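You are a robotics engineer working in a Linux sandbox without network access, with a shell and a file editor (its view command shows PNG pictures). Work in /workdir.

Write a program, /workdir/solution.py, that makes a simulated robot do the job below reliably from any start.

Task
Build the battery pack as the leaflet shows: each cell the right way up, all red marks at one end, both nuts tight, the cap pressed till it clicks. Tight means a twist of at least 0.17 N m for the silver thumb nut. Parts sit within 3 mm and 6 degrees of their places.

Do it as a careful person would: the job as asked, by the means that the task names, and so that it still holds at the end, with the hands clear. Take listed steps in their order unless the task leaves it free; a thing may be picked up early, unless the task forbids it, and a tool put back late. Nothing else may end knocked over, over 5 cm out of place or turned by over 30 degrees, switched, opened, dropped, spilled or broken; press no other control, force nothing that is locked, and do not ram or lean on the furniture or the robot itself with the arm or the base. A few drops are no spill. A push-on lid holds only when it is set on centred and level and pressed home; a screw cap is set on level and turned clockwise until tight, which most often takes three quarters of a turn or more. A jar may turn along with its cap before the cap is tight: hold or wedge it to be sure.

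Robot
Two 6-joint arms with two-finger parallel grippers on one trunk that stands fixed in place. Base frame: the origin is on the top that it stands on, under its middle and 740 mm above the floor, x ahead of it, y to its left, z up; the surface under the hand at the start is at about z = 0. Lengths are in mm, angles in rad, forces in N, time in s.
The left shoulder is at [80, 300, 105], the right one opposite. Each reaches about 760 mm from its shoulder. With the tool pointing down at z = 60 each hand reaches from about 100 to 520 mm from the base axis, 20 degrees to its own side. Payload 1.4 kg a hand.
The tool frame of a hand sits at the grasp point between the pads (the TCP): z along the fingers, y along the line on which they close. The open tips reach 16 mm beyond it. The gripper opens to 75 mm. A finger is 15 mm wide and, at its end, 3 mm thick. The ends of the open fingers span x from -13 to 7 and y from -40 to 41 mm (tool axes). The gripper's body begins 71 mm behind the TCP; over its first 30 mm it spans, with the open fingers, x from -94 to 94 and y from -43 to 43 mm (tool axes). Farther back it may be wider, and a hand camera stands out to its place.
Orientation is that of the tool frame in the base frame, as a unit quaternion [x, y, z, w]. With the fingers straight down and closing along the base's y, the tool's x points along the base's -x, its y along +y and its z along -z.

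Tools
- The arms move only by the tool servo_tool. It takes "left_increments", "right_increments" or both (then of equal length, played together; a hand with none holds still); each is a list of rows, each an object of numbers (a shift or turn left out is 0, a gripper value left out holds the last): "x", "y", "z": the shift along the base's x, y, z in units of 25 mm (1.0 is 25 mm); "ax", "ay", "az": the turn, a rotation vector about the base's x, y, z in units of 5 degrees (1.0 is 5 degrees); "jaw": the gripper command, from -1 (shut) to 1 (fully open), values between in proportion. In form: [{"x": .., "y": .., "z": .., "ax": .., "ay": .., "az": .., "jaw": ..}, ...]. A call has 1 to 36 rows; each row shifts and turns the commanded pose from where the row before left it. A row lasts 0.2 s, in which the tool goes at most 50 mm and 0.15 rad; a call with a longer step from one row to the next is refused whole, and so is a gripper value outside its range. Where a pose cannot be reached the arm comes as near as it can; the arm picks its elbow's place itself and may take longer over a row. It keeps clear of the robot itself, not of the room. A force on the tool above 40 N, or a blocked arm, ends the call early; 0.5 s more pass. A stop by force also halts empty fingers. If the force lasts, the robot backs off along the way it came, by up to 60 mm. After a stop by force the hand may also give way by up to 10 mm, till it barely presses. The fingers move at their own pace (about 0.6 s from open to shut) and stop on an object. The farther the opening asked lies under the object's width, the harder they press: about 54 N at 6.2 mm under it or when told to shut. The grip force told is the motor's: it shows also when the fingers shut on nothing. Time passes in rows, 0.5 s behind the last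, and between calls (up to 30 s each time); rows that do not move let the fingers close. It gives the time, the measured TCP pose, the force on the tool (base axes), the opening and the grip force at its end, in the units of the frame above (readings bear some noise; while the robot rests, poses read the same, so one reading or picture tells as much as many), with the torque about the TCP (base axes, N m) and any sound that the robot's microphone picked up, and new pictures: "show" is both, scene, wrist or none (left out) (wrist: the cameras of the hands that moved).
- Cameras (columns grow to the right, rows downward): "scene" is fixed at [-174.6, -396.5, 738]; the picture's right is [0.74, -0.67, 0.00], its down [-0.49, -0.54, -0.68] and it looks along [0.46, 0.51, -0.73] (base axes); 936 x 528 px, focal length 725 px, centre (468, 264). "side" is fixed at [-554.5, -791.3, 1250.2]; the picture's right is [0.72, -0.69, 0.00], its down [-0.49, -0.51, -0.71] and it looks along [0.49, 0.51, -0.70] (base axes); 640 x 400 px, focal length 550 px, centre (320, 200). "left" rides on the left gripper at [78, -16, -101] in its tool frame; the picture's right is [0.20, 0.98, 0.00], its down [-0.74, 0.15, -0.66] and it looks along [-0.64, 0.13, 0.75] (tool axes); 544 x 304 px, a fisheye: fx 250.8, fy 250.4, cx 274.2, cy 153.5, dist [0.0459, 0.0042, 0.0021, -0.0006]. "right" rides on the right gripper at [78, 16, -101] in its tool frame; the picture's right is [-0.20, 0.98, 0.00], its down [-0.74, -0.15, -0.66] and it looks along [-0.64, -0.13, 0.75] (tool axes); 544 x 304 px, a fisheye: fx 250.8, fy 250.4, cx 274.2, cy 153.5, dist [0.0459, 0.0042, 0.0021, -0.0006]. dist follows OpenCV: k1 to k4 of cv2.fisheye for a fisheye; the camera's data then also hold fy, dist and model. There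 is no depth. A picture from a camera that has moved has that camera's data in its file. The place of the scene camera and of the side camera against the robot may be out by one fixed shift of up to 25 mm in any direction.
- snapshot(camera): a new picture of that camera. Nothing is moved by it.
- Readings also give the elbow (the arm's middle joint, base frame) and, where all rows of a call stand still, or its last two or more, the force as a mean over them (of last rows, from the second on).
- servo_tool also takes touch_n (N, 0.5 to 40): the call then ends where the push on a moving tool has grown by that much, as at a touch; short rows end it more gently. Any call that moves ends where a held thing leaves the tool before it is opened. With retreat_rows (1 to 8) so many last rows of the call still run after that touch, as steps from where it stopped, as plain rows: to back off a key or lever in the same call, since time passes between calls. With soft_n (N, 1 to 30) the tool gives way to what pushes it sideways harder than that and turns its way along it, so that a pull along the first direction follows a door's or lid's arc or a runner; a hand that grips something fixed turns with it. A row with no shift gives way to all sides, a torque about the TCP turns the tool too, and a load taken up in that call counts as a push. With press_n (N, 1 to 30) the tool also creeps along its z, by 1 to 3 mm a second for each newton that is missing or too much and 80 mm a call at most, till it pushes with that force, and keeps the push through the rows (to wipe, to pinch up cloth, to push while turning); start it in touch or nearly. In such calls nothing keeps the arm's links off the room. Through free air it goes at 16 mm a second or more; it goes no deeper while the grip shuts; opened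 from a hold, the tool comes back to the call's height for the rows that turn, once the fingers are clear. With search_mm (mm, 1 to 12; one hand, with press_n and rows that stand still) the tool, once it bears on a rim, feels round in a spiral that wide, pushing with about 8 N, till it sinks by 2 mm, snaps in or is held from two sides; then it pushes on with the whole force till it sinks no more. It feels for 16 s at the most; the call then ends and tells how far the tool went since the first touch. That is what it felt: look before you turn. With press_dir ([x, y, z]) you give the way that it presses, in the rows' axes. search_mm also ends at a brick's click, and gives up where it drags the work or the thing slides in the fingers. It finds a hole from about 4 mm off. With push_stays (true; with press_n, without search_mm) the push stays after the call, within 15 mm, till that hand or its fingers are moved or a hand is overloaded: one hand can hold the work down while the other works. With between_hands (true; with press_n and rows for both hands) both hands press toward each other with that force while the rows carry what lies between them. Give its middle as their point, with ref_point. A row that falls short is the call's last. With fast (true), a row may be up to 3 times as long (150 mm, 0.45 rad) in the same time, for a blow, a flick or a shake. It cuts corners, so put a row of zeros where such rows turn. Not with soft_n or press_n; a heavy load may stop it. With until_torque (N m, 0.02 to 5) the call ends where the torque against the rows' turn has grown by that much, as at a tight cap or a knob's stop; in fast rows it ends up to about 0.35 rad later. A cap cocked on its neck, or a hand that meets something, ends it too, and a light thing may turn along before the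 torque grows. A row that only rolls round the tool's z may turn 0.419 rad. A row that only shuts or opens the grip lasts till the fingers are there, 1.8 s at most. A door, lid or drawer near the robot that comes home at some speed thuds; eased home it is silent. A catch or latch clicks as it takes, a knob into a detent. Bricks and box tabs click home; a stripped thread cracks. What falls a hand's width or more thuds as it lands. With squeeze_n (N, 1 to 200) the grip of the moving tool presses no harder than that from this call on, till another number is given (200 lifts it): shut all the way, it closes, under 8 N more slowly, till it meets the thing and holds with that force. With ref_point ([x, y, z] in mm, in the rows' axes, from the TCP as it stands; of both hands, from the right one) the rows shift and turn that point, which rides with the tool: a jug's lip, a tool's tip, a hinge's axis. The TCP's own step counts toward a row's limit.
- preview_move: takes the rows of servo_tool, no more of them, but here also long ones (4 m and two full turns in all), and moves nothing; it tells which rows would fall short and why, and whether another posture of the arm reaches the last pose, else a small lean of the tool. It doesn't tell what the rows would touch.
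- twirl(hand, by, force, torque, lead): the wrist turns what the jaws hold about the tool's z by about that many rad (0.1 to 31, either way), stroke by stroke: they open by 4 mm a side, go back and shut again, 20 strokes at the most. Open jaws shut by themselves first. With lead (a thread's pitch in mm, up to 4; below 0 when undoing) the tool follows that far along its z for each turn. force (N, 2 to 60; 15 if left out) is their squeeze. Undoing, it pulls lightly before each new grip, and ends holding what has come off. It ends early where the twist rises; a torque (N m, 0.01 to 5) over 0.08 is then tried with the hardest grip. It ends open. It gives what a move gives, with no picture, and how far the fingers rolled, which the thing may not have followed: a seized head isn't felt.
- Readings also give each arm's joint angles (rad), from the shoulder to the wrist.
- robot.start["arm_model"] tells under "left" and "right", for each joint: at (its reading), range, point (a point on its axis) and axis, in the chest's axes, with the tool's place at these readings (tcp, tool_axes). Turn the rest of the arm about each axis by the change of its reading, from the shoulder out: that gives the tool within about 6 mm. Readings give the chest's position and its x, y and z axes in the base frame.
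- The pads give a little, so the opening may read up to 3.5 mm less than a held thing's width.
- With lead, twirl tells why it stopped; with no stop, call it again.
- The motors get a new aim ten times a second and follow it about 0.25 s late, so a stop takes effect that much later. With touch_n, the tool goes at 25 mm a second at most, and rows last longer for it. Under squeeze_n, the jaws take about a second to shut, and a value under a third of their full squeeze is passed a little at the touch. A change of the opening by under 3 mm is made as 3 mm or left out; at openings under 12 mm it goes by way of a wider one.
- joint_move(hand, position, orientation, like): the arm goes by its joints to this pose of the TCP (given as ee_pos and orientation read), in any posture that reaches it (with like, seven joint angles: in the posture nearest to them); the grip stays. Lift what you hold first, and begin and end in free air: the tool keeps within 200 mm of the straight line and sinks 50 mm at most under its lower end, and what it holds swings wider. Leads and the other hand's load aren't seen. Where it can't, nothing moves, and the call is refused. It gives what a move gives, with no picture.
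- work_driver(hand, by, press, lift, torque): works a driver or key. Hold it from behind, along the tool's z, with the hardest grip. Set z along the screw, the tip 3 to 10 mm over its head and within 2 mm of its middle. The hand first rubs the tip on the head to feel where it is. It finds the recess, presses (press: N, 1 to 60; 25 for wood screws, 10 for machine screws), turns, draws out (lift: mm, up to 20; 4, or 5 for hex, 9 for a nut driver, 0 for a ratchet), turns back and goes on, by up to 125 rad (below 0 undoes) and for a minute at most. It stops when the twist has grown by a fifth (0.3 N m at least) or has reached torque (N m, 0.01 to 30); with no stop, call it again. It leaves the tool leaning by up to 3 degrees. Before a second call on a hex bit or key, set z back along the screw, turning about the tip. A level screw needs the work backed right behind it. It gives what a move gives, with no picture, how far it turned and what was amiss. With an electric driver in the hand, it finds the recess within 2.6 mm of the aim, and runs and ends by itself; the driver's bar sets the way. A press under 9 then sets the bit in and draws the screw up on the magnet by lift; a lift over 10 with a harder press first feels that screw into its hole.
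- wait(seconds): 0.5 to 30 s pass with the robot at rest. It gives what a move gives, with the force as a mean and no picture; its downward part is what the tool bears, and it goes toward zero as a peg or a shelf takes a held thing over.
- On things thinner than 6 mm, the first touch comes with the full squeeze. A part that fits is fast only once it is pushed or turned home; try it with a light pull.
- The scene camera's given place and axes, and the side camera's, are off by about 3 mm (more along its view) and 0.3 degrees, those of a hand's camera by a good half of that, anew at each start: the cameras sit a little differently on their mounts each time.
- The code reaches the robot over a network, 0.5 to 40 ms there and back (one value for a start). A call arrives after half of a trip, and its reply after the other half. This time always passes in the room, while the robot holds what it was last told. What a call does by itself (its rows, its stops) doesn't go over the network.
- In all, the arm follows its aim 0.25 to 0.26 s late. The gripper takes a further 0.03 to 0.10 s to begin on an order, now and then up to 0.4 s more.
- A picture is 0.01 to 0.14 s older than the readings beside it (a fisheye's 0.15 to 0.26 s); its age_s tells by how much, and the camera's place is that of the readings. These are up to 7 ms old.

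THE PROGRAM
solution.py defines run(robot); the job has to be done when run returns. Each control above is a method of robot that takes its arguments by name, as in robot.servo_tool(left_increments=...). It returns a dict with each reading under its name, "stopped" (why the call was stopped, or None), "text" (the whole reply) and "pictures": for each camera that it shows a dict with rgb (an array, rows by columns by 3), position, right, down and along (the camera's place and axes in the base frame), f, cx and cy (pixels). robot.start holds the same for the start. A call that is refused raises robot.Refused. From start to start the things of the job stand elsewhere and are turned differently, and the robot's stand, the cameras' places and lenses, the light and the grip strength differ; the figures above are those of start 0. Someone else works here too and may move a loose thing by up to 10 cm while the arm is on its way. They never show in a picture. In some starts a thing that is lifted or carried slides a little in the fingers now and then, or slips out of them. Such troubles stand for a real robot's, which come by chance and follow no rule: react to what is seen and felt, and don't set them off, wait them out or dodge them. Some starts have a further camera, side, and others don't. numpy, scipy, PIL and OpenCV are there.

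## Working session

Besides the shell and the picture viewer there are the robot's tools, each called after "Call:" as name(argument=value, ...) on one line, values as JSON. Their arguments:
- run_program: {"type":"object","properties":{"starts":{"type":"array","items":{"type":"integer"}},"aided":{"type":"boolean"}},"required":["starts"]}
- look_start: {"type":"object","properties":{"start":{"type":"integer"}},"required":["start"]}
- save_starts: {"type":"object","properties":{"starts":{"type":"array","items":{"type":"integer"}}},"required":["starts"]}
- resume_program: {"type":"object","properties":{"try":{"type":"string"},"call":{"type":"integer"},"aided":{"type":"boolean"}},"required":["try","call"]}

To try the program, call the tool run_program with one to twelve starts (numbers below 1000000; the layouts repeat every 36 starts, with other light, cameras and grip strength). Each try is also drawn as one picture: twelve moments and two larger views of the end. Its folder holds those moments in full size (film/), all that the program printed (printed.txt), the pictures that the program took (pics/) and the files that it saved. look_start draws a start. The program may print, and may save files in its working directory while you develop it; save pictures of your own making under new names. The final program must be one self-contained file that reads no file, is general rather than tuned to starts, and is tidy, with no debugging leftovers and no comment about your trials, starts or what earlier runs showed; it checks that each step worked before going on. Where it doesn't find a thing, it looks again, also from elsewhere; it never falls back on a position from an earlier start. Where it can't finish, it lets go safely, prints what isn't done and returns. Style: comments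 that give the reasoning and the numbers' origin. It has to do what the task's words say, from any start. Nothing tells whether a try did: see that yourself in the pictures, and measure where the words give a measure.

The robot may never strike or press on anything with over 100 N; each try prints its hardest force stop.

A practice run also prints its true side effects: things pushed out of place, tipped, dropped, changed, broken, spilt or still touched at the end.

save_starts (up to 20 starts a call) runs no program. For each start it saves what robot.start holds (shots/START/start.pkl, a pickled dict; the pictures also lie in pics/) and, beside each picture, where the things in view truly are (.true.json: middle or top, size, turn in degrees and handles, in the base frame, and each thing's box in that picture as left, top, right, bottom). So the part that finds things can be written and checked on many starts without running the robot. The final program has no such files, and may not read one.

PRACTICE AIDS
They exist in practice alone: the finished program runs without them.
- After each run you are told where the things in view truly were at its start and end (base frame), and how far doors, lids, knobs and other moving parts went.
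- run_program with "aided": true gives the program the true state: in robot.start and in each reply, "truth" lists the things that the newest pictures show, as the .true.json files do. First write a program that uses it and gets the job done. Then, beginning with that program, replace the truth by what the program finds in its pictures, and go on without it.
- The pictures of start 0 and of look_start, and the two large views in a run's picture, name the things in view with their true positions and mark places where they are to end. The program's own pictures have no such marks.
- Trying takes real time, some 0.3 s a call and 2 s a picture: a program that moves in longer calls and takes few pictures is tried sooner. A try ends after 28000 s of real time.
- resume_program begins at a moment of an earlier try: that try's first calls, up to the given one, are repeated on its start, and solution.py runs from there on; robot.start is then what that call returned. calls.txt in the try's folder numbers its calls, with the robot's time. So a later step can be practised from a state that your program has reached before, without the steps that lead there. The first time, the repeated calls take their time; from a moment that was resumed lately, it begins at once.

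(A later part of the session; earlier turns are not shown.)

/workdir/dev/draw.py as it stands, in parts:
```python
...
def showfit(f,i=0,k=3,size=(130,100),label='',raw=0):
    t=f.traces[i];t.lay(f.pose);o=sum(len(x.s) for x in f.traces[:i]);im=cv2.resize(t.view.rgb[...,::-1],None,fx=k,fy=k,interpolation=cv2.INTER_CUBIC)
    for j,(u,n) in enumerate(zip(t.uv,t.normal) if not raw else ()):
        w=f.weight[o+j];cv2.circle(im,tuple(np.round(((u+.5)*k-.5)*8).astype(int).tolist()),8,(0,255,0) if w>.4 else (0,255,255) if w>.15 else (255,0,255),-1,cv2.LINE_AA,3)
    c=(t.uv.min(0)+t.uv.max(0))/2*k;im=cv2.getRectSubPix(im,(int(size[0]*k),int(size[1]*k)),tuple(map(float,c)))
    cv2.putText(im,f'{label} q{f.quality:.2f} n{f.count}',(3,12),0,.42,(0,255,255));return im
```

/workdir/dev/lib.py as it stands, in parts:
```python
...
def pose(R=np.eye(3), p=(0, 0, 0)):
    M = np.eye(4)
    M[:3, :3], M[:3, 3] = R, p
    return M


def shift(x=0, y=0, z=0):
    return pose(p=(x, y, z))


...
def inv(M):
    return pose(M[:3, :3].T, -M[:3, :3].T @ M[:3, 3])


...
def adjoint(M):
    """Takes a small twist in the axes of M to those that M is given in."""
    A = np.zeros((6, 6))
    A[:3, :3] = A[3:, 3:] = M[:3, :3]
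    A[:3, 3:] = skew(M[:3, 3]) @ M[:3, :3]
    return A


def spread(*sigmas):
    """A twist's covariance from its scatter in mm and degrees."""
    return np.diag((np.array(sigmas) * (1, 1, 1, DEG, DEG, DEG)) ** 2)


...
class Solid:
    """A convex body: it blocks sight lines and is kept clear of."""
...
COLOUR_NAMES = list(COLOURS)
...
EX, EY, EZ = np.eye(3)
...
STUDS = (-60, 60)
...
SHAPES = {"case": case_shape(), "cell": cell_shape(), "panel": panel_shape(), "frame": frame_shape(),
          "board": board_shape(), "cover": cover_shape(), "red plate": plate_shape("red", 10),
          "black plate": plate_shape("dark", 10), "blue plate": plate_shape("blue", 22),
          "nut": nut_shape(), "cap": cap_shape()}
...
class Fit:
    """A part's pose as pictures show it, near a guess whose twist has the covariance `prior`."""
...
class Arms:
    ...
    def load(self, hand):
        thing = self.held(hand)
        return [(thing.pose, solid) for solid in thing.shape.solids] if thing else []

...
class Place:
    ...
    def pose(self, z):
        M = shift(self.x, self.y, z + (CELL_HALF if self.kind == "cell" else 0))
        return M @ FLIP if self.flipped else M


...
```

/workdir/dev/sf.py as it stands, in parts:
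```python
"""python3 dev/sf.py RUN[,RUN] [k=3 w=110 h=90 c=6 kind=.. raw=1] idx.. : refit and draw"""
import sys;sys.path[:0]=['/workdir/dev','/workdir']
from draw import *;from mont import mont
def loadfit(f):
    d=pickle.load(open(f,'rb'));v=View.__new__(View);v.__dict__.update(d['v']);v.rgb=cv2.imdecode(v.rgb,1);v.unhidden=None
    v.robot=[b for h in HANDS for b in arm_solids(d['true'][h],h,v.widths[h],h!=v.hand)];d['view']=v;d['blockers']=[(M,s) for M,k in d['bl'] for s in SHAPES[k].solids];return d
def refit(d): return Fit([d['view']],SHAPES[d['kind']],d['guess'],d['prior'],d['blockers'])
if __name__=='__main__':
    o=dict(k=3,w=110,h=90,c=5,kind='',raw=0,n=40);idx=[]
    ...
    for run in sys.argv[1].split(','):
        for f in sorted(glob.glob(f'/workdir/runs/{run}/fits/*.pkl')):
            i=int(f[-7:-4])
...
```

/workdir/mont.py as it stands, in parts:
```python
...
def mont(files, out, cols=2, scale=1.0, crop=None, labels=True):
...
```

View /workdir/v/a.png

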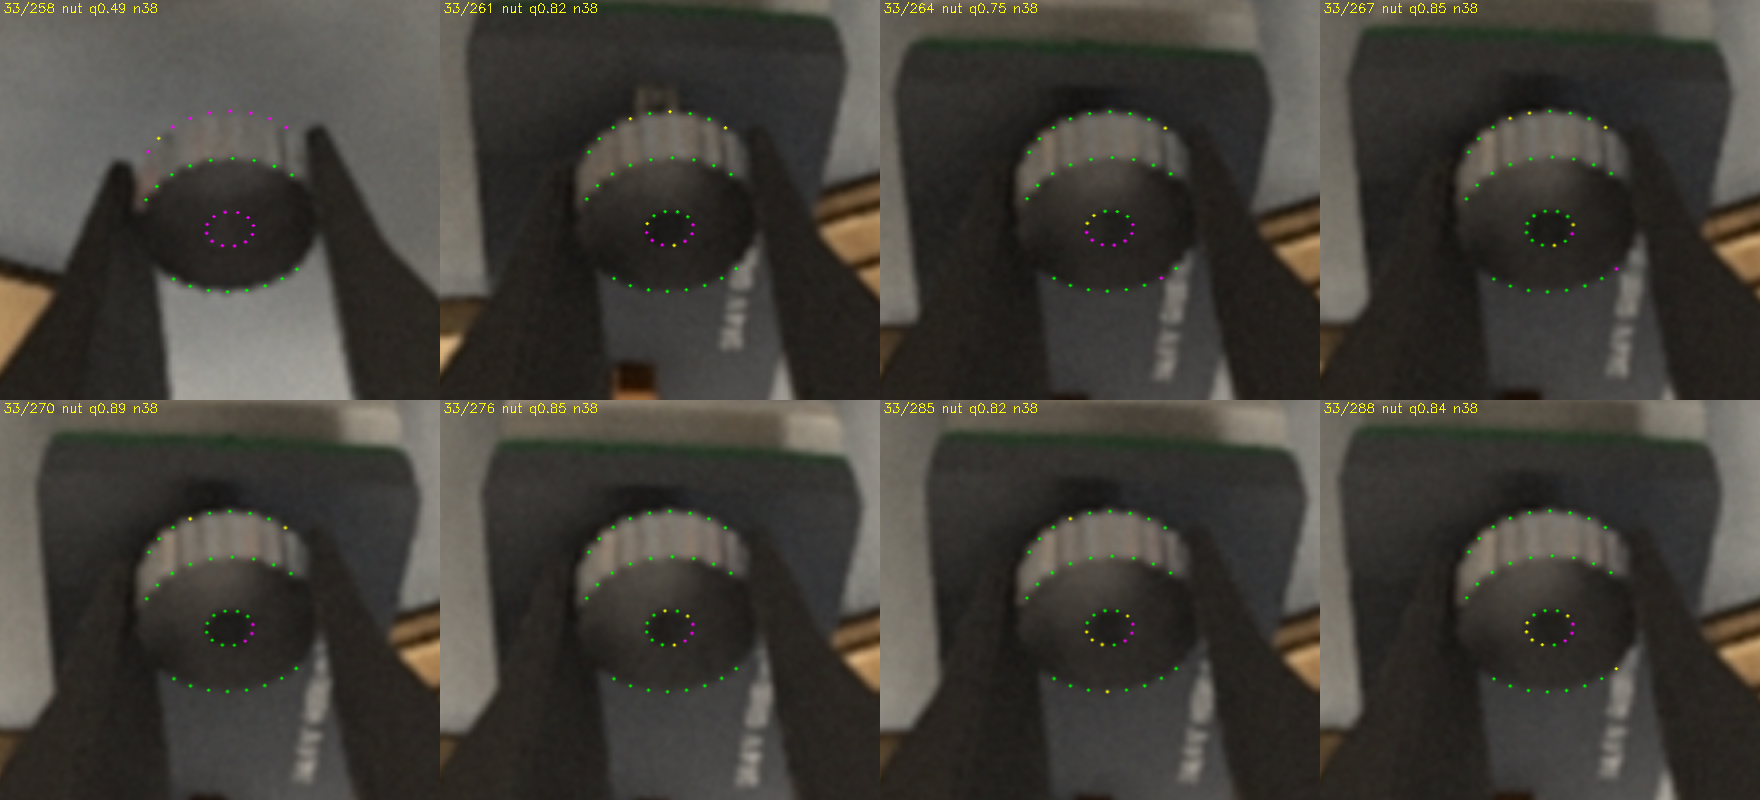

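```bash
cd /workdir && ./py dev/sf.py 043_start33 k=2.6 w=220 h=300 c=3 259 268 286 294 318 332 && grep -E "fit(29[4-9]|30[0-3]|329|33[0-9]) |lower|hover|seated|touch" runs/043_start33/trace.txt | tail -32 | sed 's/^ *# //' | cut -c1-100
```

```text
lower 99 [-0.7 -0.4  3.4]
hover [-1.  -2.3  1. ]
1065 t1504.9 attempt>fit>insert>enter>goes_in>goes_in><genexpr>>lower n3  r[261.0, -115.3, 128.6] F[
lower 99 [-1.7 -1.8  3.2]
hover [-0.4 -2.1 -0.4]
1070 t1509.0 attempt>fit>insert>enter>goes_in>goes_in><genexpr>>lower n2  r[261.2, -116.8, 128.6] F[
lower 99 [-0.4 -1.3  3.3]
fit329 r cover q0.85 n106 ok d[-6.6, -2.6, -1.7] [0.1, -1.1, -0.1] sd[1.0, 1.1, 1.1]
fit330 r case q0.47 n27 ok d[-0.2, 0.7, -0.1] [0.3, 0.2, 0.1] sd[1.0, 1.0, 0.9]
fit331 r nut q0.75 n36 ok d[-1.2, -0.5, -1.9] [0.2, 0.0, 0.0] sd[1.3, 0.5, 2.0]
fit332 r cover q0.95 n114 ok d[-0.2, 0.0, -0.4] [0.0, -0.1, 0.0] sd[0.5, 0.6, 0.8]
fit333 r case q0.44 n23 BAD d[-0.0, 0.2, -0.1] [0.1, 0.0, 0.0] sd[0.6, 0.5, 0.8]
fit334 r nut q0.82 n37 ok d[-1.3, -0.5, -2.2] [0.0, 0.2, 0.0] sd[1.3, 0.5, 2.0]
1095 t1547.6 attempt>fit>insert>enter>feel_rim>lower n3  r[261.6, -105.9, 127.3] F[4, 1, 9] w22.1  
lower 99 [-5.7  1.8  4. ]
touch [-5.6  2.  -0.4]
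fit335 r cover q0.94 n119 ok d[0.7, 1.4, -0.5] [0.1, -0.2, -0.3] sd[0.6, 0.7, 0.8]
fit336 r case q0.45 n25 BAD d[-0.0, 0.2, -0.1] [0.1, 0.0, 0.0] sd[0.5, 0.5, 0.8]
fit337 r nut q0.88 n37 ok d[-1.6, -0.6, -2.5] [-0.2, 0.2, 0.0] sd[1.2, 0.5, 1.9]
hover [ 0.3 -0.   0. ]
1101 t1552.8 attempt>fit>insert>enter>goes_in>goes_in><genexpr>>lower n3  r[259.0, -111.3, 123.5] F[
lower 99 [-0.4  0.1  0.3]
fit338 r cover q0.95 n106 ok d[0.1, -0.5, -0.2] [-0.1, 0.0, -0.1] sd[0.9, 0.9, 0.9]
fit339 r case q0.43 n21 BAD d[-0.1, -0.1, -0.0] [-0.0, 0.0, -0.0] sd[0.5, 0.5, 0.8]
seated True [-0.2  0.2 -0.3] [-0.8 -0.8 -0. ]
1237 t1934.2 attempt>fit>insert>enter>feel_rim>lower n2  l[283.2, -46.4, 126.8] F[1, -3, 6] w12.2  
lower 98 [1.5 5.9 3.9]
touch [ 1.5  5.9 -0.4]
hover [-0.2  0.4  1.1]
1246 t1941.5 attempt>fit>insert>enter>goes_in>lower n2  l[277.3, -44.2, 122.8] F[2, -2, 1] w12.2  
lower 100 [-0.3  0.5 -2.2]
seated True [0.3 0.3 0.4] [0.1 1.2 0.7]
```

View /workdir/v/a.png

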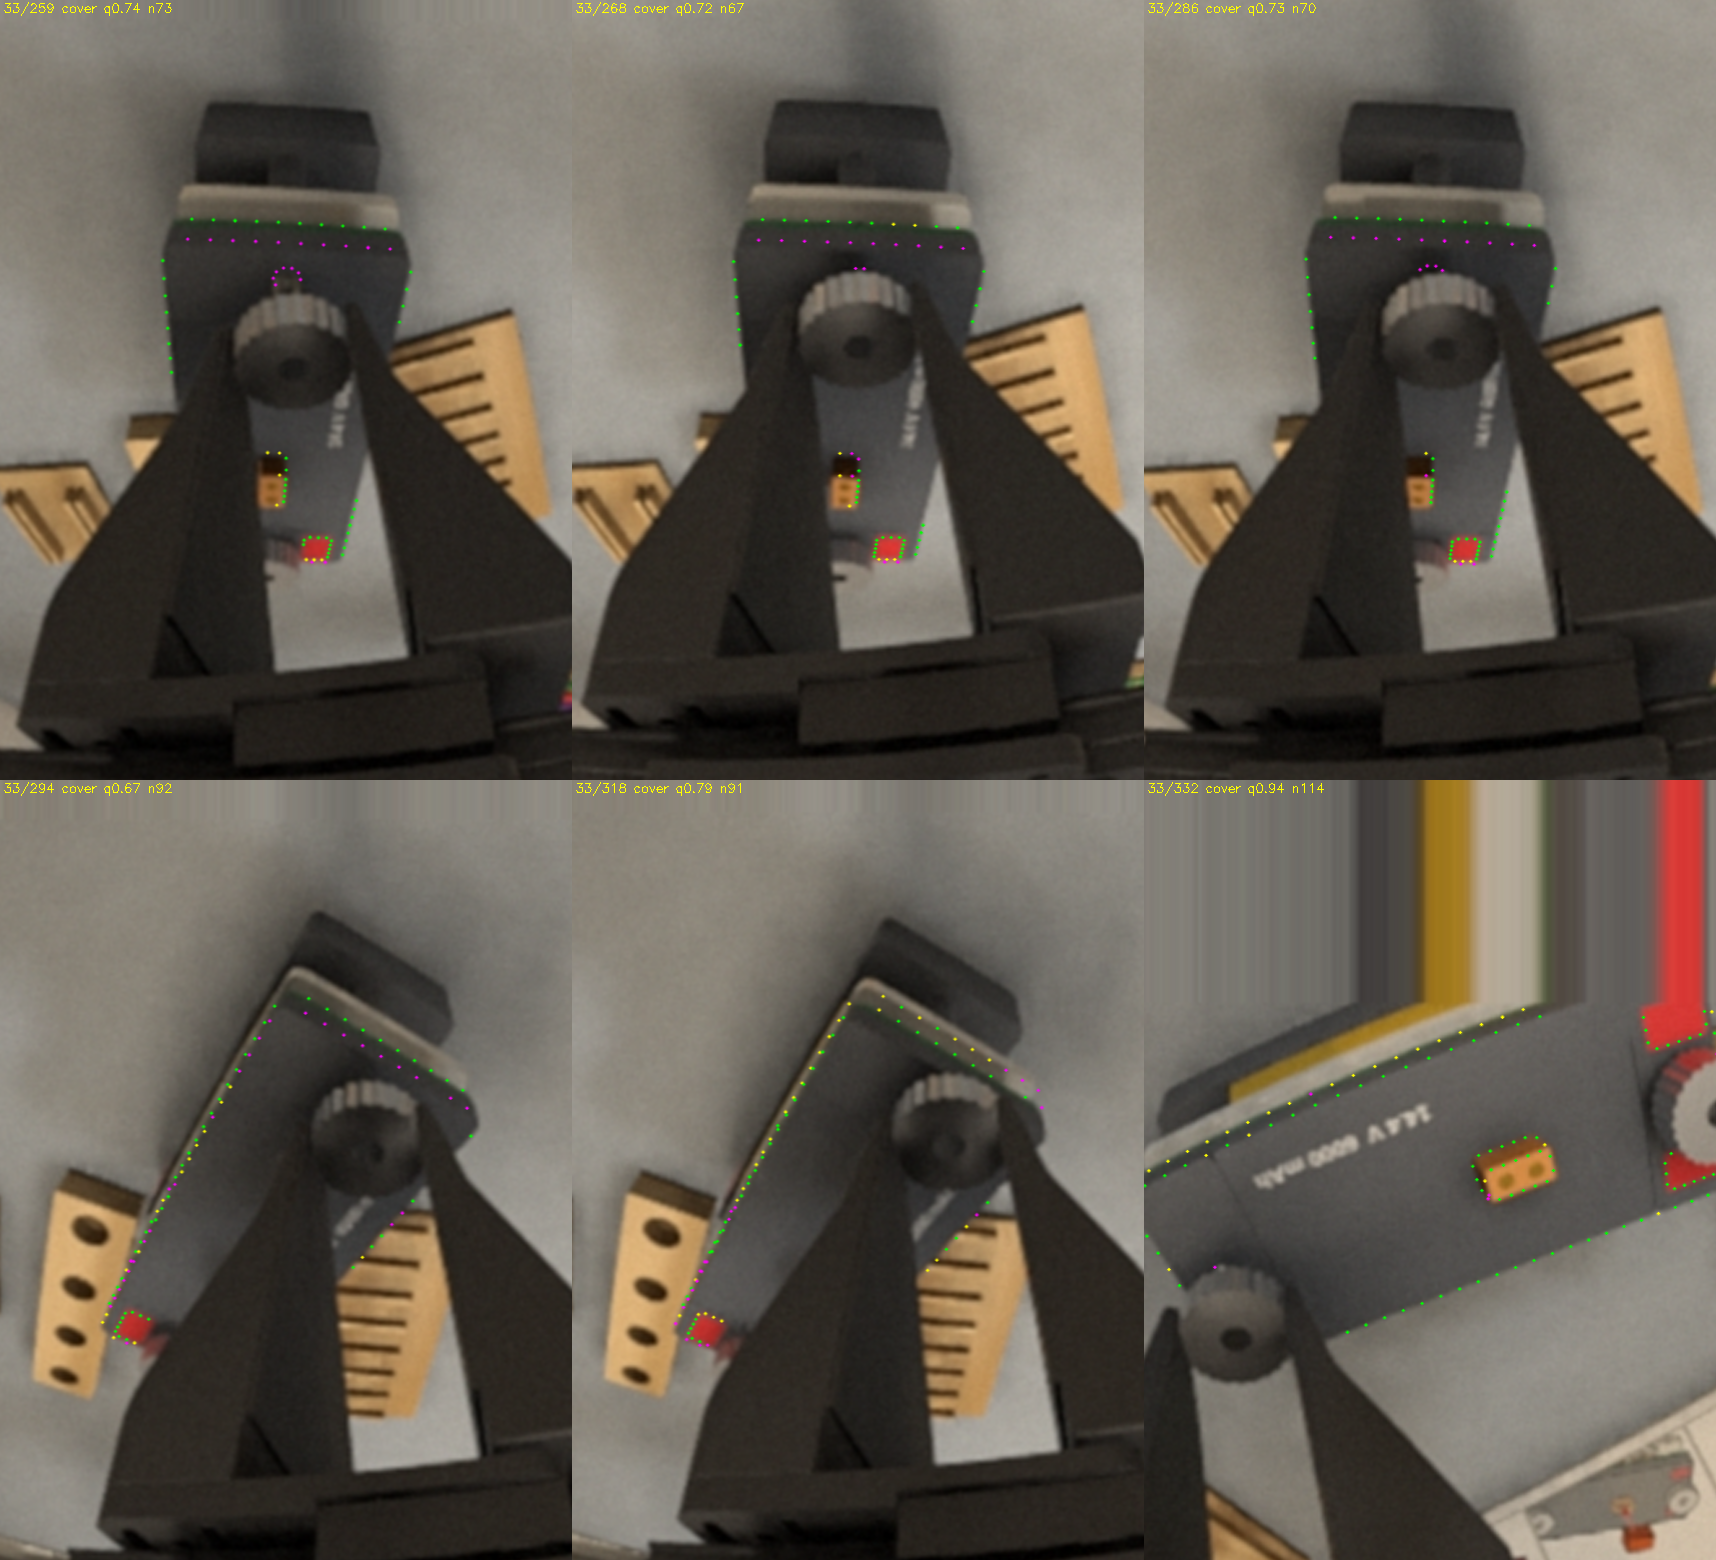

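```bash
cd /workdir && cat src/30_views.py src/40_fit.py; cat dev/draw.py | head -40
```

```text
# ---------------------------------------------------------------- pictures

def ramp(x, zero, one):
    return np.clip((x - zero) / (one - zero), 0, 1)


def hues(low, high, saturation):
    """How far a colour lies in a band of hues (degrees) and is strong enough."""
    def grade(h, s, v):
        off = np.abs((h - (low + high) / 2 + 180) % 360 - 180) - (high - low) / 2
        return ramp(off, 6, 0) * ramp(s, saturation - 0.2, saturation) * ramp(s * v, 0.06, 0.14)
    return grade


def greys(low, high):
    def grade(h, s, v):
        return ramp(s * v, 0.22 + 0.1 * v, 0.1 + 0.1 * v) * ramp(v, low - 0.2, low) * ramp(v, high + 0.2, high)
    return grade


# Graded 0 to 1 from hue, saturation and value, with the bare table at value 1. The bands are wide,
# as the cameras differ and a bright one washes the colours out.
COLOURS = {
    "any": lambda h, s, v: np.ones_like(v),
    "red": hues(-18, 7, 0.45), "orange": hues(12, 34, 0.62), "copper": hues(10, 28, 0.55), "brass": hues(25, 60, 0.55),
    "yellow": hues(43, 62, 0.72), "green": hues(115, 155, 0.35), "teal": hues(165, 195, 0.42),
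    "blue": hues(208, 238, 0.42), "wood": hues(26, 46, 0.32),
    "black": greys(0, 0.5), "dark": greys(0, 0.9), "pale": greys(0.55, 9), "white": greys(1.2, 9),
    "table": lambda h, s, v: ramp(s, 0.2, 0.12) * ramp(v, 0.62, 0.72) * ramp(v, 1.35, 1.25),
    "light": lambda h, s, v: v * (1 - s), "bright": lambda h, s, v: v,
}
COLOUR_NAMES = list(COLOURS)


def sample(image, uv, method=cv2.INTER_LINEAR):
    flat = np.nan_to_num(uv).astype(np.float32).reshape(-1, 2)
    count = len(flat)
    flat = np.pad(flat, ((0, -count % 1024), (0, 0))).reshape(-1, 1024, 2)
    out = cv2.remap(image, flat, None, method, borderMode=cv2.BORDER_REPLICATE)
    return out.reshape((-1,) + image.shape[2:])[:count].reshape(uv.shape[:-1] + image.shape[2:])


def read_joints(reply, hand):
    """The joint readings are rounded and the pose is noisy; together they are better than either."""
    raw, side = reply[hand + "_joint angles"], SIDE[hand]
    q = np.array([-side * raw[0], raw[1], raw[3] - np.pi / 2, raw[4], side * (raw[5] - np.pi / 2), -side * raw[6]])
    J = joint_twists(q, hand)[:3]
    miss = carry(inv(fk(q, hand)), reply[hand + "_ee_pos"])
    return q + J.T @ np.linalg.solve(J @ J.T + np.eye(3) * (0.25 / (0.04 * DEG)) ** 2, miss)


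def camera_mount(reply, hand):
    picture = reply["pictures"][hand]
    u, _, vt = np.linalg.svd(np.array([picture[k] for k in ("right", "down", "along")]).T)
    return inv(read_pose(reply, hand)) @ pose(u @ vt, picture["position"])


class View:
    """A picture of a hand's fisheye camera, with the readings that go with it."""

    def __init__(self, reply, hand):
        picture = reply["pictures"][hand]
        self.hand, self.rgb = hand, np.ascontiguousarray(picture["rgb"])
        self.focal = np.array([picture["f"], picture["fy"]])
        self.centre = np.array([picture["cx"], picture["cy"]])
        self.dist = np.asarray(picture["dist"])
        self.size = np.array(self.rgb.shape[1::-1])
        self.joints = {h: read_joints(reply, h) for h in HANDS}
        self.widths = {h: reply[h + "_gripper_width"] for h in HANDS}
        self.camera = self.robot = self.white = self.unhidden = None

    def radius(self, angle):
        a, k = angle * angle, self.dist
        return angle * (1 + a * (k[0] + a * (k[1] + a * (k[2] + a * k[3]))))

    def pixels(self, local):
        r = np.hypot(local[..., 0], local[..., 1]) + 1e-9
        return self.centre + self.focal * local[..., :2] * (self.radius(np.arctan2(r, local[..., 2])) / r)[..., None]

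    def project(self, points):
        return self.pixels(carry(inv(self.camera), points))

    def rays(self, uv):
        """Unit sight lines in the camera's axes."""
        xy = (uv - self.centre) / self.focal
        r = np.linalg.norm(xy, axis=-1) + 1e-9
        table = np.linspace(0, 1.5, 300)
        angle = np.interp(r, self.radius(table), table)
        return np.concatenate([xy * (np.sin(angle) / r)[..., None], np.cos(angle)[..., None]], -1)

    def ground(self, uv, z=0.0):
        """Where sight lines meet a level plane; far off for those that do not."""
        rays, eye = self.rays(uv) @ self.camera[:3, :3].T, self.camera[:3, 3]
        return eye + rays * ((eye[2] - z) / np.maximum(-rays[..., 2:], 0.02))

    def inside(self, uv, border=3):
        """The lens leaves the picture's corners black, beyond 66 degrees."""
        return (((uv > border) & (uv < self.size - 1 - border)).all(-1)
                & (np.linalg.norm((uv - self.centre) / self.focal, axis=-1) < 1.15))

    def free(self):
        """Per pixel, 1 where the robot does not stand in the picture."""
        if self.unhidden is None:
            w, h = self.size // 4
            uv = grid(np.arange(h) * 4 + 1.5, np.arange(w) * 4 + 1.5)[:, ::-1]
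            far = carry(self.camera, 900 * self.rays(uv))
            clear = self.inside(uv, 0) & ~hidden(self.camera[:3, 3], far, self.robot, 2.5)
            self.unhidden = clear.reshape(h, w).astype(np.float32)
        return cv2.resize(self.unhidden, tuple(self.size))

    def dazzled(self):
        """Whether the camera is so bright that the table and white things look alike."""
        return self.white.max() > 215

    def balanced(self, gamma=1.0):
        """Colours scaled so that the bare table reads 1, 1, 1."""
        return cv2.LUT(self.rgb, np.float32((np.arange(256)[:, None, None] / self.white) ** gamma))

    @functools.lru_cache(maxsize=4)
    def linear(self):
        """Blur mixes light, so edges lie in their true places once the gamma of 2.2 is undone."""
        return self.balanced(2.2)

    @functools.lru_cache(maxsize=4)
    def hsv(self):
        return cv2.split(cv2.cvtColor(cv2.GaussianBlur(self.balanced(), (0, 0), 0.6), cv2.COLOR_RGB2HSV))

    @functools.lru_cache(maxsize=20)
    def colour(self, name):
        return COLOURS[name](*self.hsv()).astype(np.float32)


def table_colour(views):
    """The commonest greyish colour on the table in front of the robot."""
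    found = []
    for view in views:
        points = np.c_[grid(np.arange(100, 460, 8), np.arange(-450, 600, 8)), np.zeros(45 * 132)]
        uv = view.project(points)
        found.append(sample(view.rgb, uv[view.inside(uv) & (sample(view.free(), uv) > 0.99)]))
    found = np.concatenate(found).astype(float)
    found = found[(found.min(1) > 0.72 * found.max(1)) & (found.min(1) > 45)]
    level = np.median(found.mean(1))
    return np.median(found[np.abs(found.mean(1) / level - 1) < 0.15], axis=0)
# ------------------------------------------------------ fitting to pictures

STEP = 0.5          # px between the samples of a profile across an edge
RACK = cuboid((-50, 50), (-50, 50), (0, 18))        # hides the foot of a standing cell or panel
GREY_IDS = [COLOUR_NAMES.index(name) for name in ("any", "dark", "pale")]


class Trace:
    """A shape's visible edges in one view, each with the picture's edges that lie across it."""

    def __init__(self, view, shape, M, blockers):
        eye = view.camera[:3, 3]
        s = shape.facing(carry(inv(M), eye))
        self.view, self.possible = view, len(s)
        at = carry(M, s[:, :3])
        keep = view.inside(view.project(at)) & (carry(inv(view.camera), at)[:, 2] > 10)
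        s, at = s[keep], at[keep]
        at = at + 2 * unit(eye - at)
        self.s = s[~hidden(eye, at, view.robot, 1.5) & ~hidden(eye, at, blockers, 0.3)]

    def lay(self, M):
        """Pixel, inward normal and the change across the edge for a twist of the part."""
        at, local = self.s[:, :3], inv(self.view.camera) @ M
        self.uv = self.view.pixels(carry(local, at))
        moves = np.stack([self.view.pixels(carry(local, at + 0.01 * e)) - self.uv for e in np.eye(3)], -1) / 0.01
        self.tangent = unit(np.einsum("nij,nj->ni", moves, self.s[:, 3:6]))
        normal = self.tangent[:, ::-1] * (-1, 1)
        across = np.einsum("ni,nij->nj", normal, moves)
        sign = np.sign((across * self.s[:, 6:9]).sum(1))[:, None]
        self.normal, across = normal * sign, across * sign
        self.J = np.c_[across, np.cross(at, across)]

    def scan(self, reach):
        """Offsets across each edge, and there the merit and exact place of any edge in the picture."""
        offsets = np.arange(-reach - 2, reach + 2.01, STEP)
        uv = self.uv[:, None] + offsets[:, None] * self.normal[:, None]
        light = sum(sample(self.view.linear(), uv + t * self.tangent[:, None]) for t in (-1, 0, 1)) / 3

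        def part(a, k):
            return a[:, 4 + k:a.shape[1] - 4 + k]

        slope = np.linalg.norm(part(light, 2) + part(light, 1) - part(light, -1) - part(light, -2), axis=2)
        contrast = part(light, 3) ** 0.4545 - part(light, -3) ** 0.4545
        merit = ramp(np.linalg.norm(contrast, axis=2), 0.06, 0.22)
        lighter = self.s[:, 17:18]
        merit *= (lighter == 0) | (lighter * contrast[..., 2] > 0)
        inner, outer = self.s[:, 15].astype(int), self.s[:, 16].astype(int)
        for k in set(inner) | set(outer):
            rows = (inner == k) | (outer == k)
            grade = sample(self.view.colour(COLOUR_NAMES[k]), uv[rows])
            within, without = part(grade, 4), part(grade, -4)
            own, beyond = (inner[rows] == k)[:, None], (outer[rows] == k)[:, None]
            # A coloured face must end at its outline; of a grey one that cannot be told.
            ends = own & (outer[rows] == 0)[:, None] & (k not in GREY_IDS)
            merit[rows] *= (np.where(own, np.minimum(1, 1.5 * within), 1)
                            * np.where(beyond, np.minimum(1, 0.2 + 1.5 * without), 1)
                            * np.where(ends, 1 - 0.8 * without, 1))
        before, after = np.roll(slope, 1, 1), np.roll(slope, -1, 1)
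        peak = (slope >= before) & (slope > after)
        peak[:, [0, -1]] = False
        exact = offsets[4:-4] + STEP * np.clip(0.5 * (before - after) / (before - 2 * slope + after - 1e-9), -1, 1)
        return merit * peak, exact


class Fit:
    """A part's pose as pictures show it, near a guess whose twist has the covariance `prior`."""

    def __init__(self, views, shape, guess, prior, blockers=(), blur=1.0):
        self.pose, self.information = guess, np.zeros((6, 6))
        self.quality = self.count = self.shown = 0
        if shape in (SHAPES["cell"], SHAPES["panel"]) and tilt(guess) < 0.5:
            blockers = list(blockers) + [(shift(*guess[:2, 3]), RACK)]
        self.traces = [t for t in (Trace(v, shape, guess, blockers) for v in views) if len(t.s) >= 6]
        if not self.traces:
            return
        spread = prior
        for _ in range(2):
            spread = self.search(spread, guess, prior)
        self.traces = [t for t in (Trace(v, shape, self.pose, blockers) for v in views) if len(t.s) >= 6]
        for width in (1.5, 0.9) if self.traces else ():
            self.polish(guess, prior, width * blur)

    def lay(self):
        for trace in self.traces:
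            trace.lay(self.pose)
        return np.concatenate([trace.J for trace in self.traces])

    def search(self, spread, guess, prior):
        """Draws twists at random, keeps those that put the most edges on edges, and narrows in."""
        J = self.lay()
        reach = int(np.clip(3 * np.sqrt(np.mean((J @ spread * J).sum(1))), 4, 26))
        peaks = np.concatenate([t.scan(reach)[0] for t in self.traces]).astype(np.float32)
        rows = RNG.permutation(len(J))[:260]
        J, peaks, start = J[rows], peaks[rows], log(inv(guess) @ self.pose)
        mean, cov, penalty = np.zeros(6), spread, np.linalg.inv(prior)
        for _ in range(5):
            width = max(0.8, 0.3 * np.sqrt(np.mean((J @ cov * J).sum(1))))
            soft = cv2.GaussianBlur(peaks, (0, 0), width / STEP, sigmaY=0.01) * (width / STEP * 2.5)
            soft = np.pad(np.minimum(soft, 1), ((0, 0), (1, 1)))
            twists = mean + RNG.standard_normal((500, 6)) @ np.linalg.cholesky(cov + 1e-12 * np.eye(6)).T
            twists[0] = mean
            index = np.clip(np.rint((twists @ J.T + reach) / STEP).astype(int) + 1, 0, soft.shape[1] - 1)
            total = twists + start
            score = soft[np.arange(len(J)), index].mean(1) - 0.004 * (total @ penalty * total).sum(1)
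            best = twists[np.argsort(-score)[:25]]
            mean, cov = best[:12].mean(0), 0.8 * np.cov(best.T) + 0.2 * cov
        self.pose = self.pose @ exp(mean)
        return 0.85 * cov + 0.15 * spread

    def polish(self, guess, prior, width):
        J = self.lay()
        merit, exact = (np.concatenate(a) for a in zip(*(t.scan(4) for t in self.traces)))
        pick = np.arange(len(J)), (merit * np.exp(-0.5 * (exact / (1.5 * width)) ** 2)).argmax(1)
        merit, offset = merit[pick], exact[pick]
        start, twist, penalty = log(inv(guess) @ self.pose), np.zeros(6), np.linalg.inv(prior)
        for _ in range(5):
            miss = offset - J @ twist
            weight = merit / (1 + (2 * miss / width) ** 2)
            # Neighbouring samples err alike, so each counts as if it were good to a pixel only.
            self.information = (J.T * weight) @ J
            twist = np.linalg.solve(self.information + penalty, (J.T * weight) @ offset - penalty @ start)
        self.pose = self.pose @ exp(twist)
        self.offset, self.weight = offset - J @ twist, weight
        self.count, self.shown = len(J), len(J) / sum(t.possible for t in self.traces)
        self.quality = float(np.mean(merit * (np.abs(self.offset) < 1.2 * width)))
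from lib import *
def wire(im,proj,M,solid,col,k=1):
    H=ConvexHull(solid.corners);E=set()
    for s,eq,nb in zip(H.simplices,H.equations,H.neighbors):
        for i in range(3):
            if abs(H.equations[nb[i]][:3]@eq[:3])<.999: E.add(tuple(sorted(np.delete(s,i))))
    for a,b in E:
        P=carry(M,np.linspace(solid.corners[a],solid.corners[b],12));uv=(proj(P)+.5)*k-.5
        if np.abs(uv).max()<5000: cv2.polylines(im,[np.round(uv*8).astype(np.int32)],False,col,1,cv2.LINE_AA,3)
COL=[(0,255,255),(0,255,0),(255,100,0),(255,0,255),(0,128,255),(255,255,0),(0,0,255)]
import pickle,json,glob,time
np.set_printoptions(precision=2,suppress=True,linewidth=170)
def truth(s):
    T={}
    for f in glob.glob(f'/workdir/shots/{s%36}/pics/*.true.json'):
        for t in json.load(open(f))['things']: T[(t['name'],tuple(t['centre']))]=t
    return list(T.values())
def showfit(f,i=0,k=3,size=(130,100),label='',raw=0):
    t=f.traces[i];t.lay(f.pose);o=sum(len(x.s) for x in f.traces[:i]);im=cv2.resize(t.view.rgb[...,::-1],None,fx=k,fy=k,interpolation=cv2.INTER_CUBIC)
    for j,(u,n) in enumerate(zip(t.uv,t.normal) if not raw else ()):
        w=f.weight[o+j];cv2.circle(im,tuple(np.round(((u+.5)*k-.5)*8).astype(int).tolist()),8,(0,255,0) if w>.4 else (0,255,255) if w>.15 else (255,0,255),-1,cv2.LINE_AA,3)
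    c=(t.uv.min(0)+t.uv.max(0))/2*k;im=cv2.getRectSubPix(im,(int(size[0]*k),int(size[1]*k)),tuple(map(float,c)))
    cv2.putText(im,f'{label} q{f.quality:.2f} n{f.count}',(3,12),0,.42,(0,255,255));return im
```

```bash
cd /workdir && cp -r src src_043 && cat > dev/stk.py <<'EOF'
"""stk.py RUN idx.. : refit seated slabs with the stacked shape"""
import sys;sys.path[:0]=['/workdir/dev','/workdir']
from sf import *
SEAT={'frame':63,'board':81.2,'cover':84.5}
@functools.lru_cache
def stacked(kinds):
    s=copy.copy(SHAPES['case'])
    for k in kinds:
        more=SHAPES[k].samples.copy();more[:,(2,21)]+=SEAT[k]
        s.samples=np.r_[s.samples,more]
    return s
def restack(d):
    case=next((M for M,k in d['bl'] if k=='case'),None)
    if case is None or d['kind'] not in SEAT or d['held']: return None
    rel=inv(case)@d['guess']
    if np.linalg.norm(rel[:3,3]-(0,0,SEAT[d['kind']]))>2: return None
    kinds=tuple(SEAT)[:list(SEAT).index(d['kind'])+1]
    A=adjoint(rel);bl=[(M,s) for M,k in d['bl'] if k!='case' for s in SHAPES[k].solids]+[(d['guess'],s) for s in SHAPES[d['kind']].solids]
    prior=A@d['prior']@A.T
    best=None
    for k,sl in enumerate([0,spread(4,4,1,1,1,4)]):
        f=Fit([d['view']],stacked(kinds),case,prior+sl,bl)
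        if best is None or f.quality-0.1*k>best.quality: best=f
    best.rel=rel
    return best
if __name__=='__main__':
    ims=[]
    for i in sys.argv[2:]:
        d=loadfit(f'/workdir/runs/{sys.argv[1]}/fits/{int(i):03d}.pkl');f=restack(d)
        if f is None: print(i,'no');continue
        P=f.pose@f.rel
        print(i,d['kind'],'old q',round(d['q'],2),'new',round(f.quality,2),f.count,[(inv(d['pose'])@P@shift(x,0,18))[:3,3]-(x,0,18) for x in STUDS])
        ims.append(showfit(f,k=2.4,size=(230,300),label=i))
    mont(ims,'/workdir/v/a.png',3,1)
EOF
./py dev/stk.py 043_start33 259 268 286 294 318 332
```

```text
259 cover old q 0.74 new 0.58 132 [array([-2.5 , -0.07, -0.78]), array([-2.5 ,  0.06, -0.1 ])]
268 cover old q 0.72 new 0.71 86 [array([-2.92,  0.  , -1.07]), array([-2.93,  0.43,  0.15])]
286 cover old q 0.73 new 0.6 88 [array([-1.54,  0.05,  0.52]), array([-1.54,  0.11,  0.22])]
294 cover old q 0.67 new 0.67 145 [array([-2.09,  0.33, -0.46]), array([-2.1 ,  1.  ,  0.61])]
318 cover old q 0.79 new 0.78 79 [array([-5.18,  0.25, -1.02]), array([-5.19,  0.43,  0.57])]
332 cover old q 0.95 new 0.69 151 [array([-0.17,  0.19,  0.48]), array([-0.17,  0.35,  0.08])]
```

View /workdir/v/a.png

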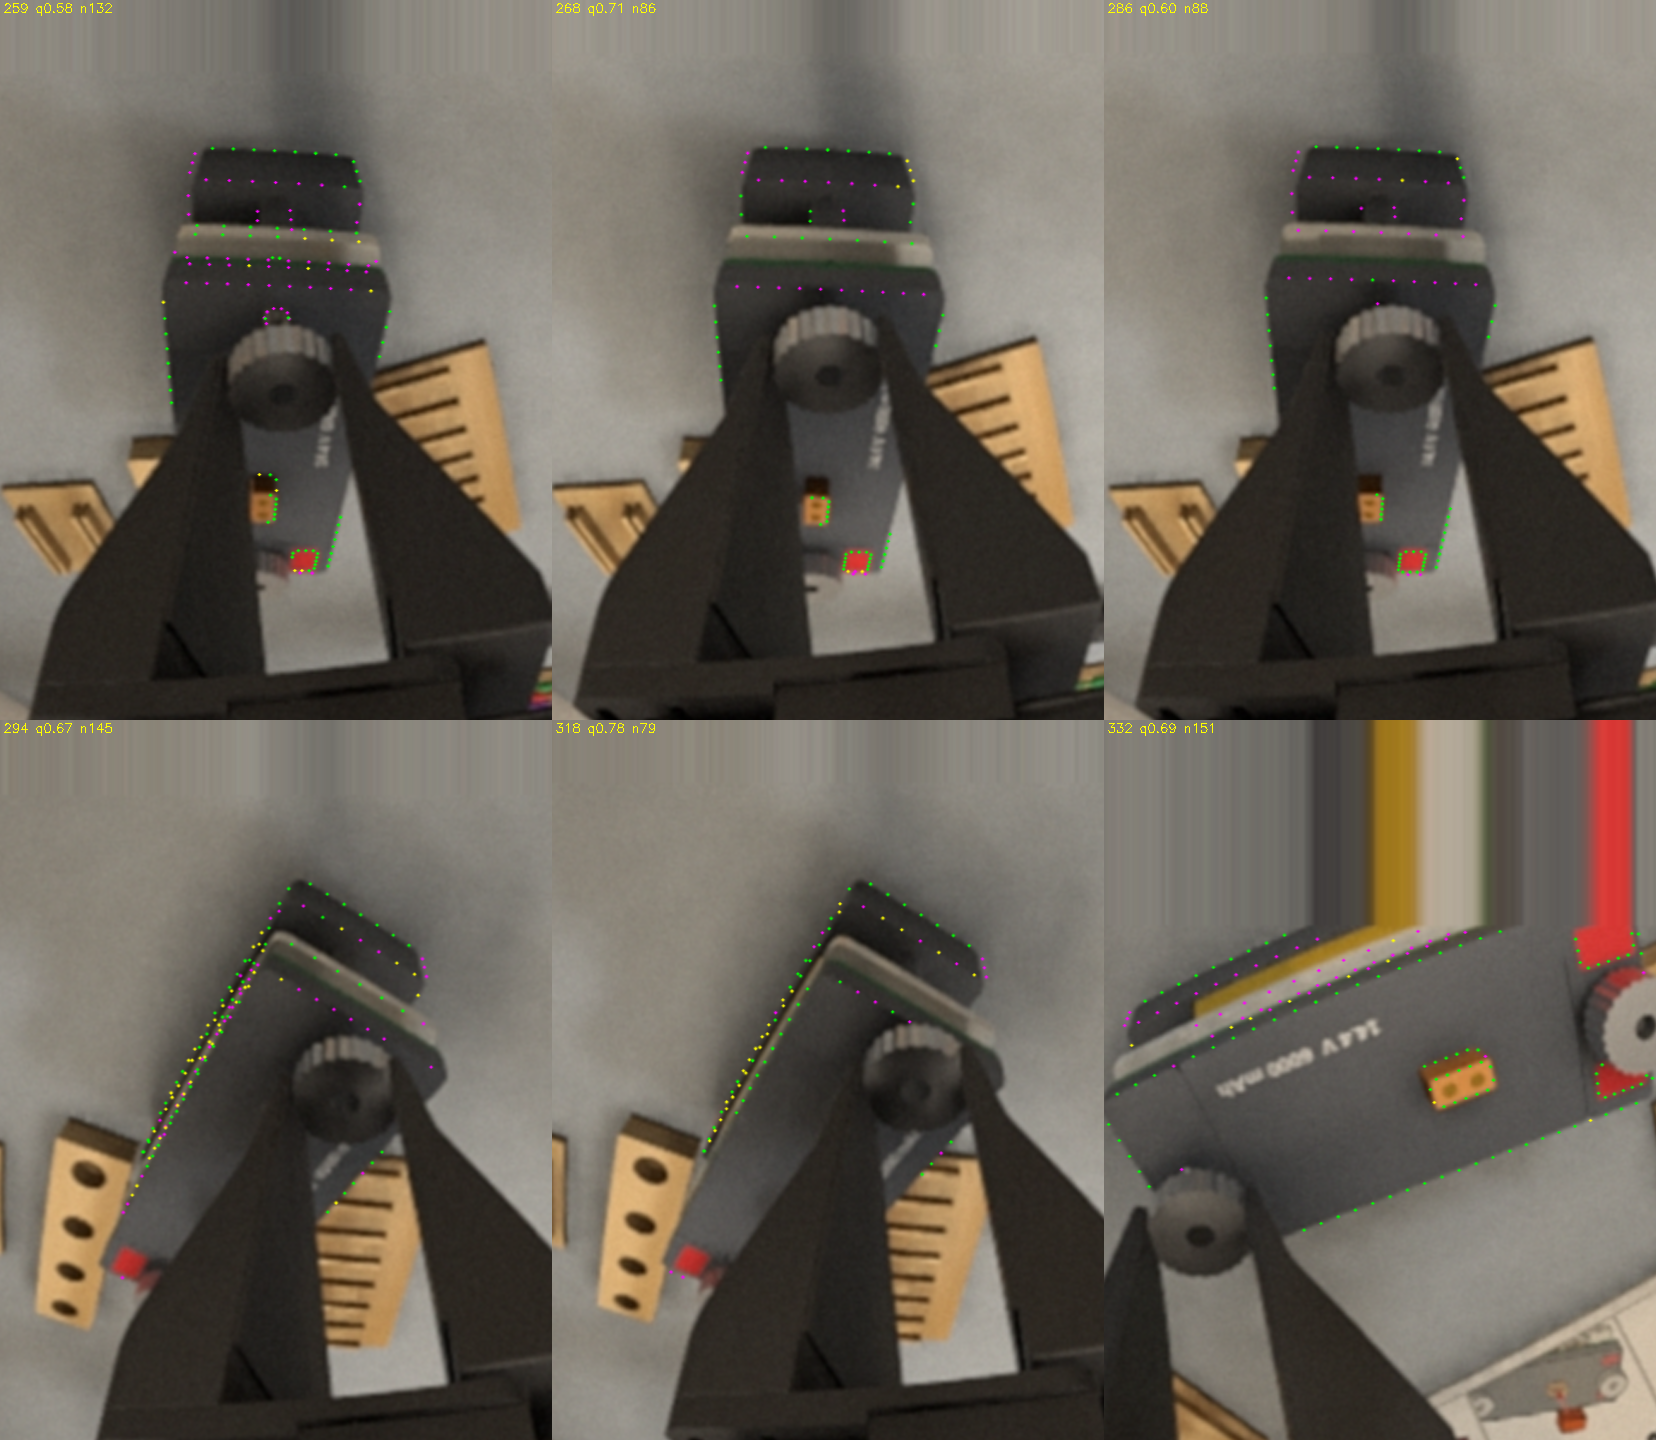

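```bash
cd /workdir && cat > dev/stk.py <<'EOF'
"""stk.py RUN idx.. : refit seated slabs with the stacked shape"""
import sys;sys.path[:0]=['/workdir/dev','/workdir']
from sf import *
SEAT={'frame':63,'board':81.2,'cover':84.5}
@functools.lru_cache
def stacked(kinds,var):
    s=copy.copy(SHAPES['case'])
    for k in kinds:
        more=SHAPES[k].samples.copy();more[:,(2,21)]+=SEAT[k]
        s.samples=np.r_[s.samples,more];s.raised=s.raised+[Solid(o.corners+SEAT[k]*EZ) for o in SHAPES[k].solids]
    if var and 'cover' in kinds:
        s.samples=s.samples[np.abs(s.samples[:,2]-85.5)>1.2].copy()
        s.samples[s.samples[:,15]==COLOUR_NAMES.index('green'),15]=0
    return s
def restack(d,var=1,slack=True):
    case=next((M for M,k in d['bl'] if k=='case'),None)
    if case is None or d['kind'] not in SEAT or d['held']: return None
    rel=inv(case)@d['guess']
    if np.linalg.norm(rel[:3,3]-(0,0,SEAT[d['kind']]))>2: return None
    kinds=tuple(SEAT)[:list(SEAT).index(d['kind'])+1]
    A=adjoint(rel);bl=[(M,s) for M,k in d['bl'] if k!='case' and k not in kinds for s in SHAPES[k].solids]
    prior=A@d['prior']@A.T
    best=None
    for k,sl in enumerate([0,spread(4,4,1,1,1,4)][:1+slack]):
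        f=Fit([d['view']],stacked(kinds,var),case,prior+sl,bl)
        if best is None or f.quality-0.1*k>best.quality: best=f
    best.rel=rel
    return best
def dev(d,f): return np.array([(inv(d['pose'])@f.pose@f.rel@shift(x,0,103-f.rel[2,3]))[:3,3]-(x,0,103-f.rel[2,3]) for x in STUDS])
if __name__=='__main__':
  if len(sys.argv)==2:
    for run in sorted(glob.glob(f'/workdir/runs/{sys.argv[1]}_start*/')):
        R={k:[] for k in SEAT}
        for fn in sorted(glob.glob(run+'fits/*.pkl')):
            if pickle.load(open(fn,'rb'))['kind'] not in SEAT: continue
            d=loadfit(fn);f=restack(d,1)
            if f is None or not f.traces or d['q']<.45: continue
            R[d['kind']].append((d['q'],f.quality,np.linalg.norm(dev(d,f)[:,:2],axis=1).max(),int(fn[-7:-4])))
        print(run.split('start')[1],end=' ')
        for k,r in R.items():
            r=np.array(r)
            if len(r): print(f"| {k} n{len(r)} q{np.median(r[:,0]):.2f}>{np.median(r[:,1]):.2f} min{r[:,1].min():.2f}@{int(r[r[:,1].argmin(),3])} d{np.median(r[:,2]):.1f} max{r[:,2].max():.1f}@{int(r[r[:,2].argmax(),3])}",end=' ')
        print(flush=True)
  else:
    ims=[]
    for i in sys.argv[2:]:
        run,i=(sys.argv[1],i) if '/' not in i else (sys.argv[1]+'_start'+i.split('/')[0],i.split('/')[1])
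        d=loadfit(f'/workdir/runs/{run}/fits/{int(i):03d}.pkl');f=restack(d)
        if f is None: print(i,'no');continue
        print(i,d['kind'],'old q',round(d['q'],2),'new',round(f.quality,2),f.count,dev(d,f).round(1).tolist())
        ims.append(showfit(f,k=1.8,size=(300,250),label=i))
    mont(ims,'/workdir/v/a.png',3,1)
EOF
time ./py dev/stk.py 043
```

```text
24/ | frame n14 q0.80>0.76 min0.62@223 d0.3 max2.6@220 | board n2 q0.85>0.84 min0.77@237 d0.1 max0.1@237 | cover n23 q0.67>0.72 min0.51@287 d0.5 max2.1@313 
25/ | frame n14 q0.85>0.79 min0.55@200 d0.1 max0.5@222 | board n2 q0.93>0.91 min0.88@257 d0.1 max0.1@257 | cover n24 q0.84>0.77 min0.63@321 d0.3 max1.1@298 
26/ | frame n14 q0.83>0.76 min0.63@218 d0.2 max0.5@229 | board n2 q0.82>0.74 min0.72@241 d0.1 max0.2@237 | cover n25 q0.76>0.72 min0.54@268 d0.4 max3.2@307 
27/ | frame n14 q0.81>0.75 min0.67@179 d0.3 max0.5@199 | board n3 q0.90>0.85 min0.81@237 d0.1 max0.4@240 | cover n25 q0.77>0.77 min0.59@262 d0.3 max1.0@289 
28/ | frame n14 q0.86>0.77 min0.53@207 d0.2 max2.0@207 | board n2 q0.90>0.83 min0.79@224 d0.1 max0.2@224 | cover n35 q0.71>0.75 min0.65@302 d0.6 max2.1@261 
29/ | frame n14 q0.88>0.76 min0.65@217 d0.3 max0.6@214 | board n2 q0.90>0.89 min0.88@240 d0.1 max0.1@236 | cover n32 q0.68>0.76 min0.58@331 d0.6 max2.2@341 
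30/ | frame n14 q0.82>0.75 min0.69@215 d0.3 max0.6@215 | board n1 q0.87>0.80 min0.80@231 d0.1 max0.1@231 
31/ | frame n14 q0.84>0.79 min0.67@219 d0.2 max3.1@222 | board n2 q0.89>0.88 min0.85@239 d0.1 max0.1@239 | cover n24 q0.68>0.77 min0.48@270 d0.6 max2.4@305 
32/ | frame n18 q0.80>0.77 min0.53@192 d0.3 max2.4@198 | board n2 q0.92>0.82 min0.77@235 d0.1 max0.2@235 | cover n24 q0.85>0.74 min0.58@260 d0.2 max2.2@297 
33/ | frame n14 q0.88>0.77 min0.66@163 d0.2 max4.1@190 | board n2 q0.85>0.83 min0.82@210 d0.1 max0.1@210 | cover n44 q0.77>0.71 min0.53@358 d0.6 max5.8@297 
34/ | frame n16 q0.84>0.78 min0.59@205 d0.2 max0.5@238 | board n2 q0.87>0.85 min0.78@239 d0.1 max0.2@239 | cover n25 q0.77>0.76 min0.57@304 d0.3 max1.6@280 
58/ | frame n15 q0.82>0.75 min0.66@226 d0.3 max0.6@174 
real	0m36.175s
user	0m32.130s
sys	0m1.615s
```

```bash
cd /workdir && ./py dev/stk.py 043 24/220 31/222 33/190 26/307 31/305 31/270 29/341 28/261 32/297
```

```text
220 frame old q 0.65 new 0.73 40 [[-2.5, -0.4, 0.5], [-2.5, -0.5, -0.4]]
222 frame old q 0.73 new 0.81 42 [[-2.9, -0.4, 0.3], [-2.9, -0.5, 0.1]]
190 frame old q 0.83 new 0.83 39 [[-1.3, -0.3, -2.6], [-1.3, 0.5, -1.7]]
307 cover old q 0.61 new 0.6 197 [[0.8, 3.1, -0.1], [0.8, 2.7, -0.0]]
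305 cover old q 0.52 new 0.73 129 [[-0.0, -2.4, 0.4], [-0.1, -0.6, -0.1]]
270 cover old q 0.49 new 0.48 140 [[-0.3, -0.2, 0.0], [-0.3, -0.3, -0.0]]
341 cover old q 0.67 new 0.78 174 [[0.8, 1.2, -0.5], [0.7, -2.1, -0.1]]
261 cover old q 0.68 new 0.76 266 [[-0.3, 0.5, -0.7], [-0.3, 2.1, -0.1]]
297 cover old q 0.47 new 0.66 129 [[-0.0, -2.2, 0.2], [-0.0, -0.8, 0.4]]
```

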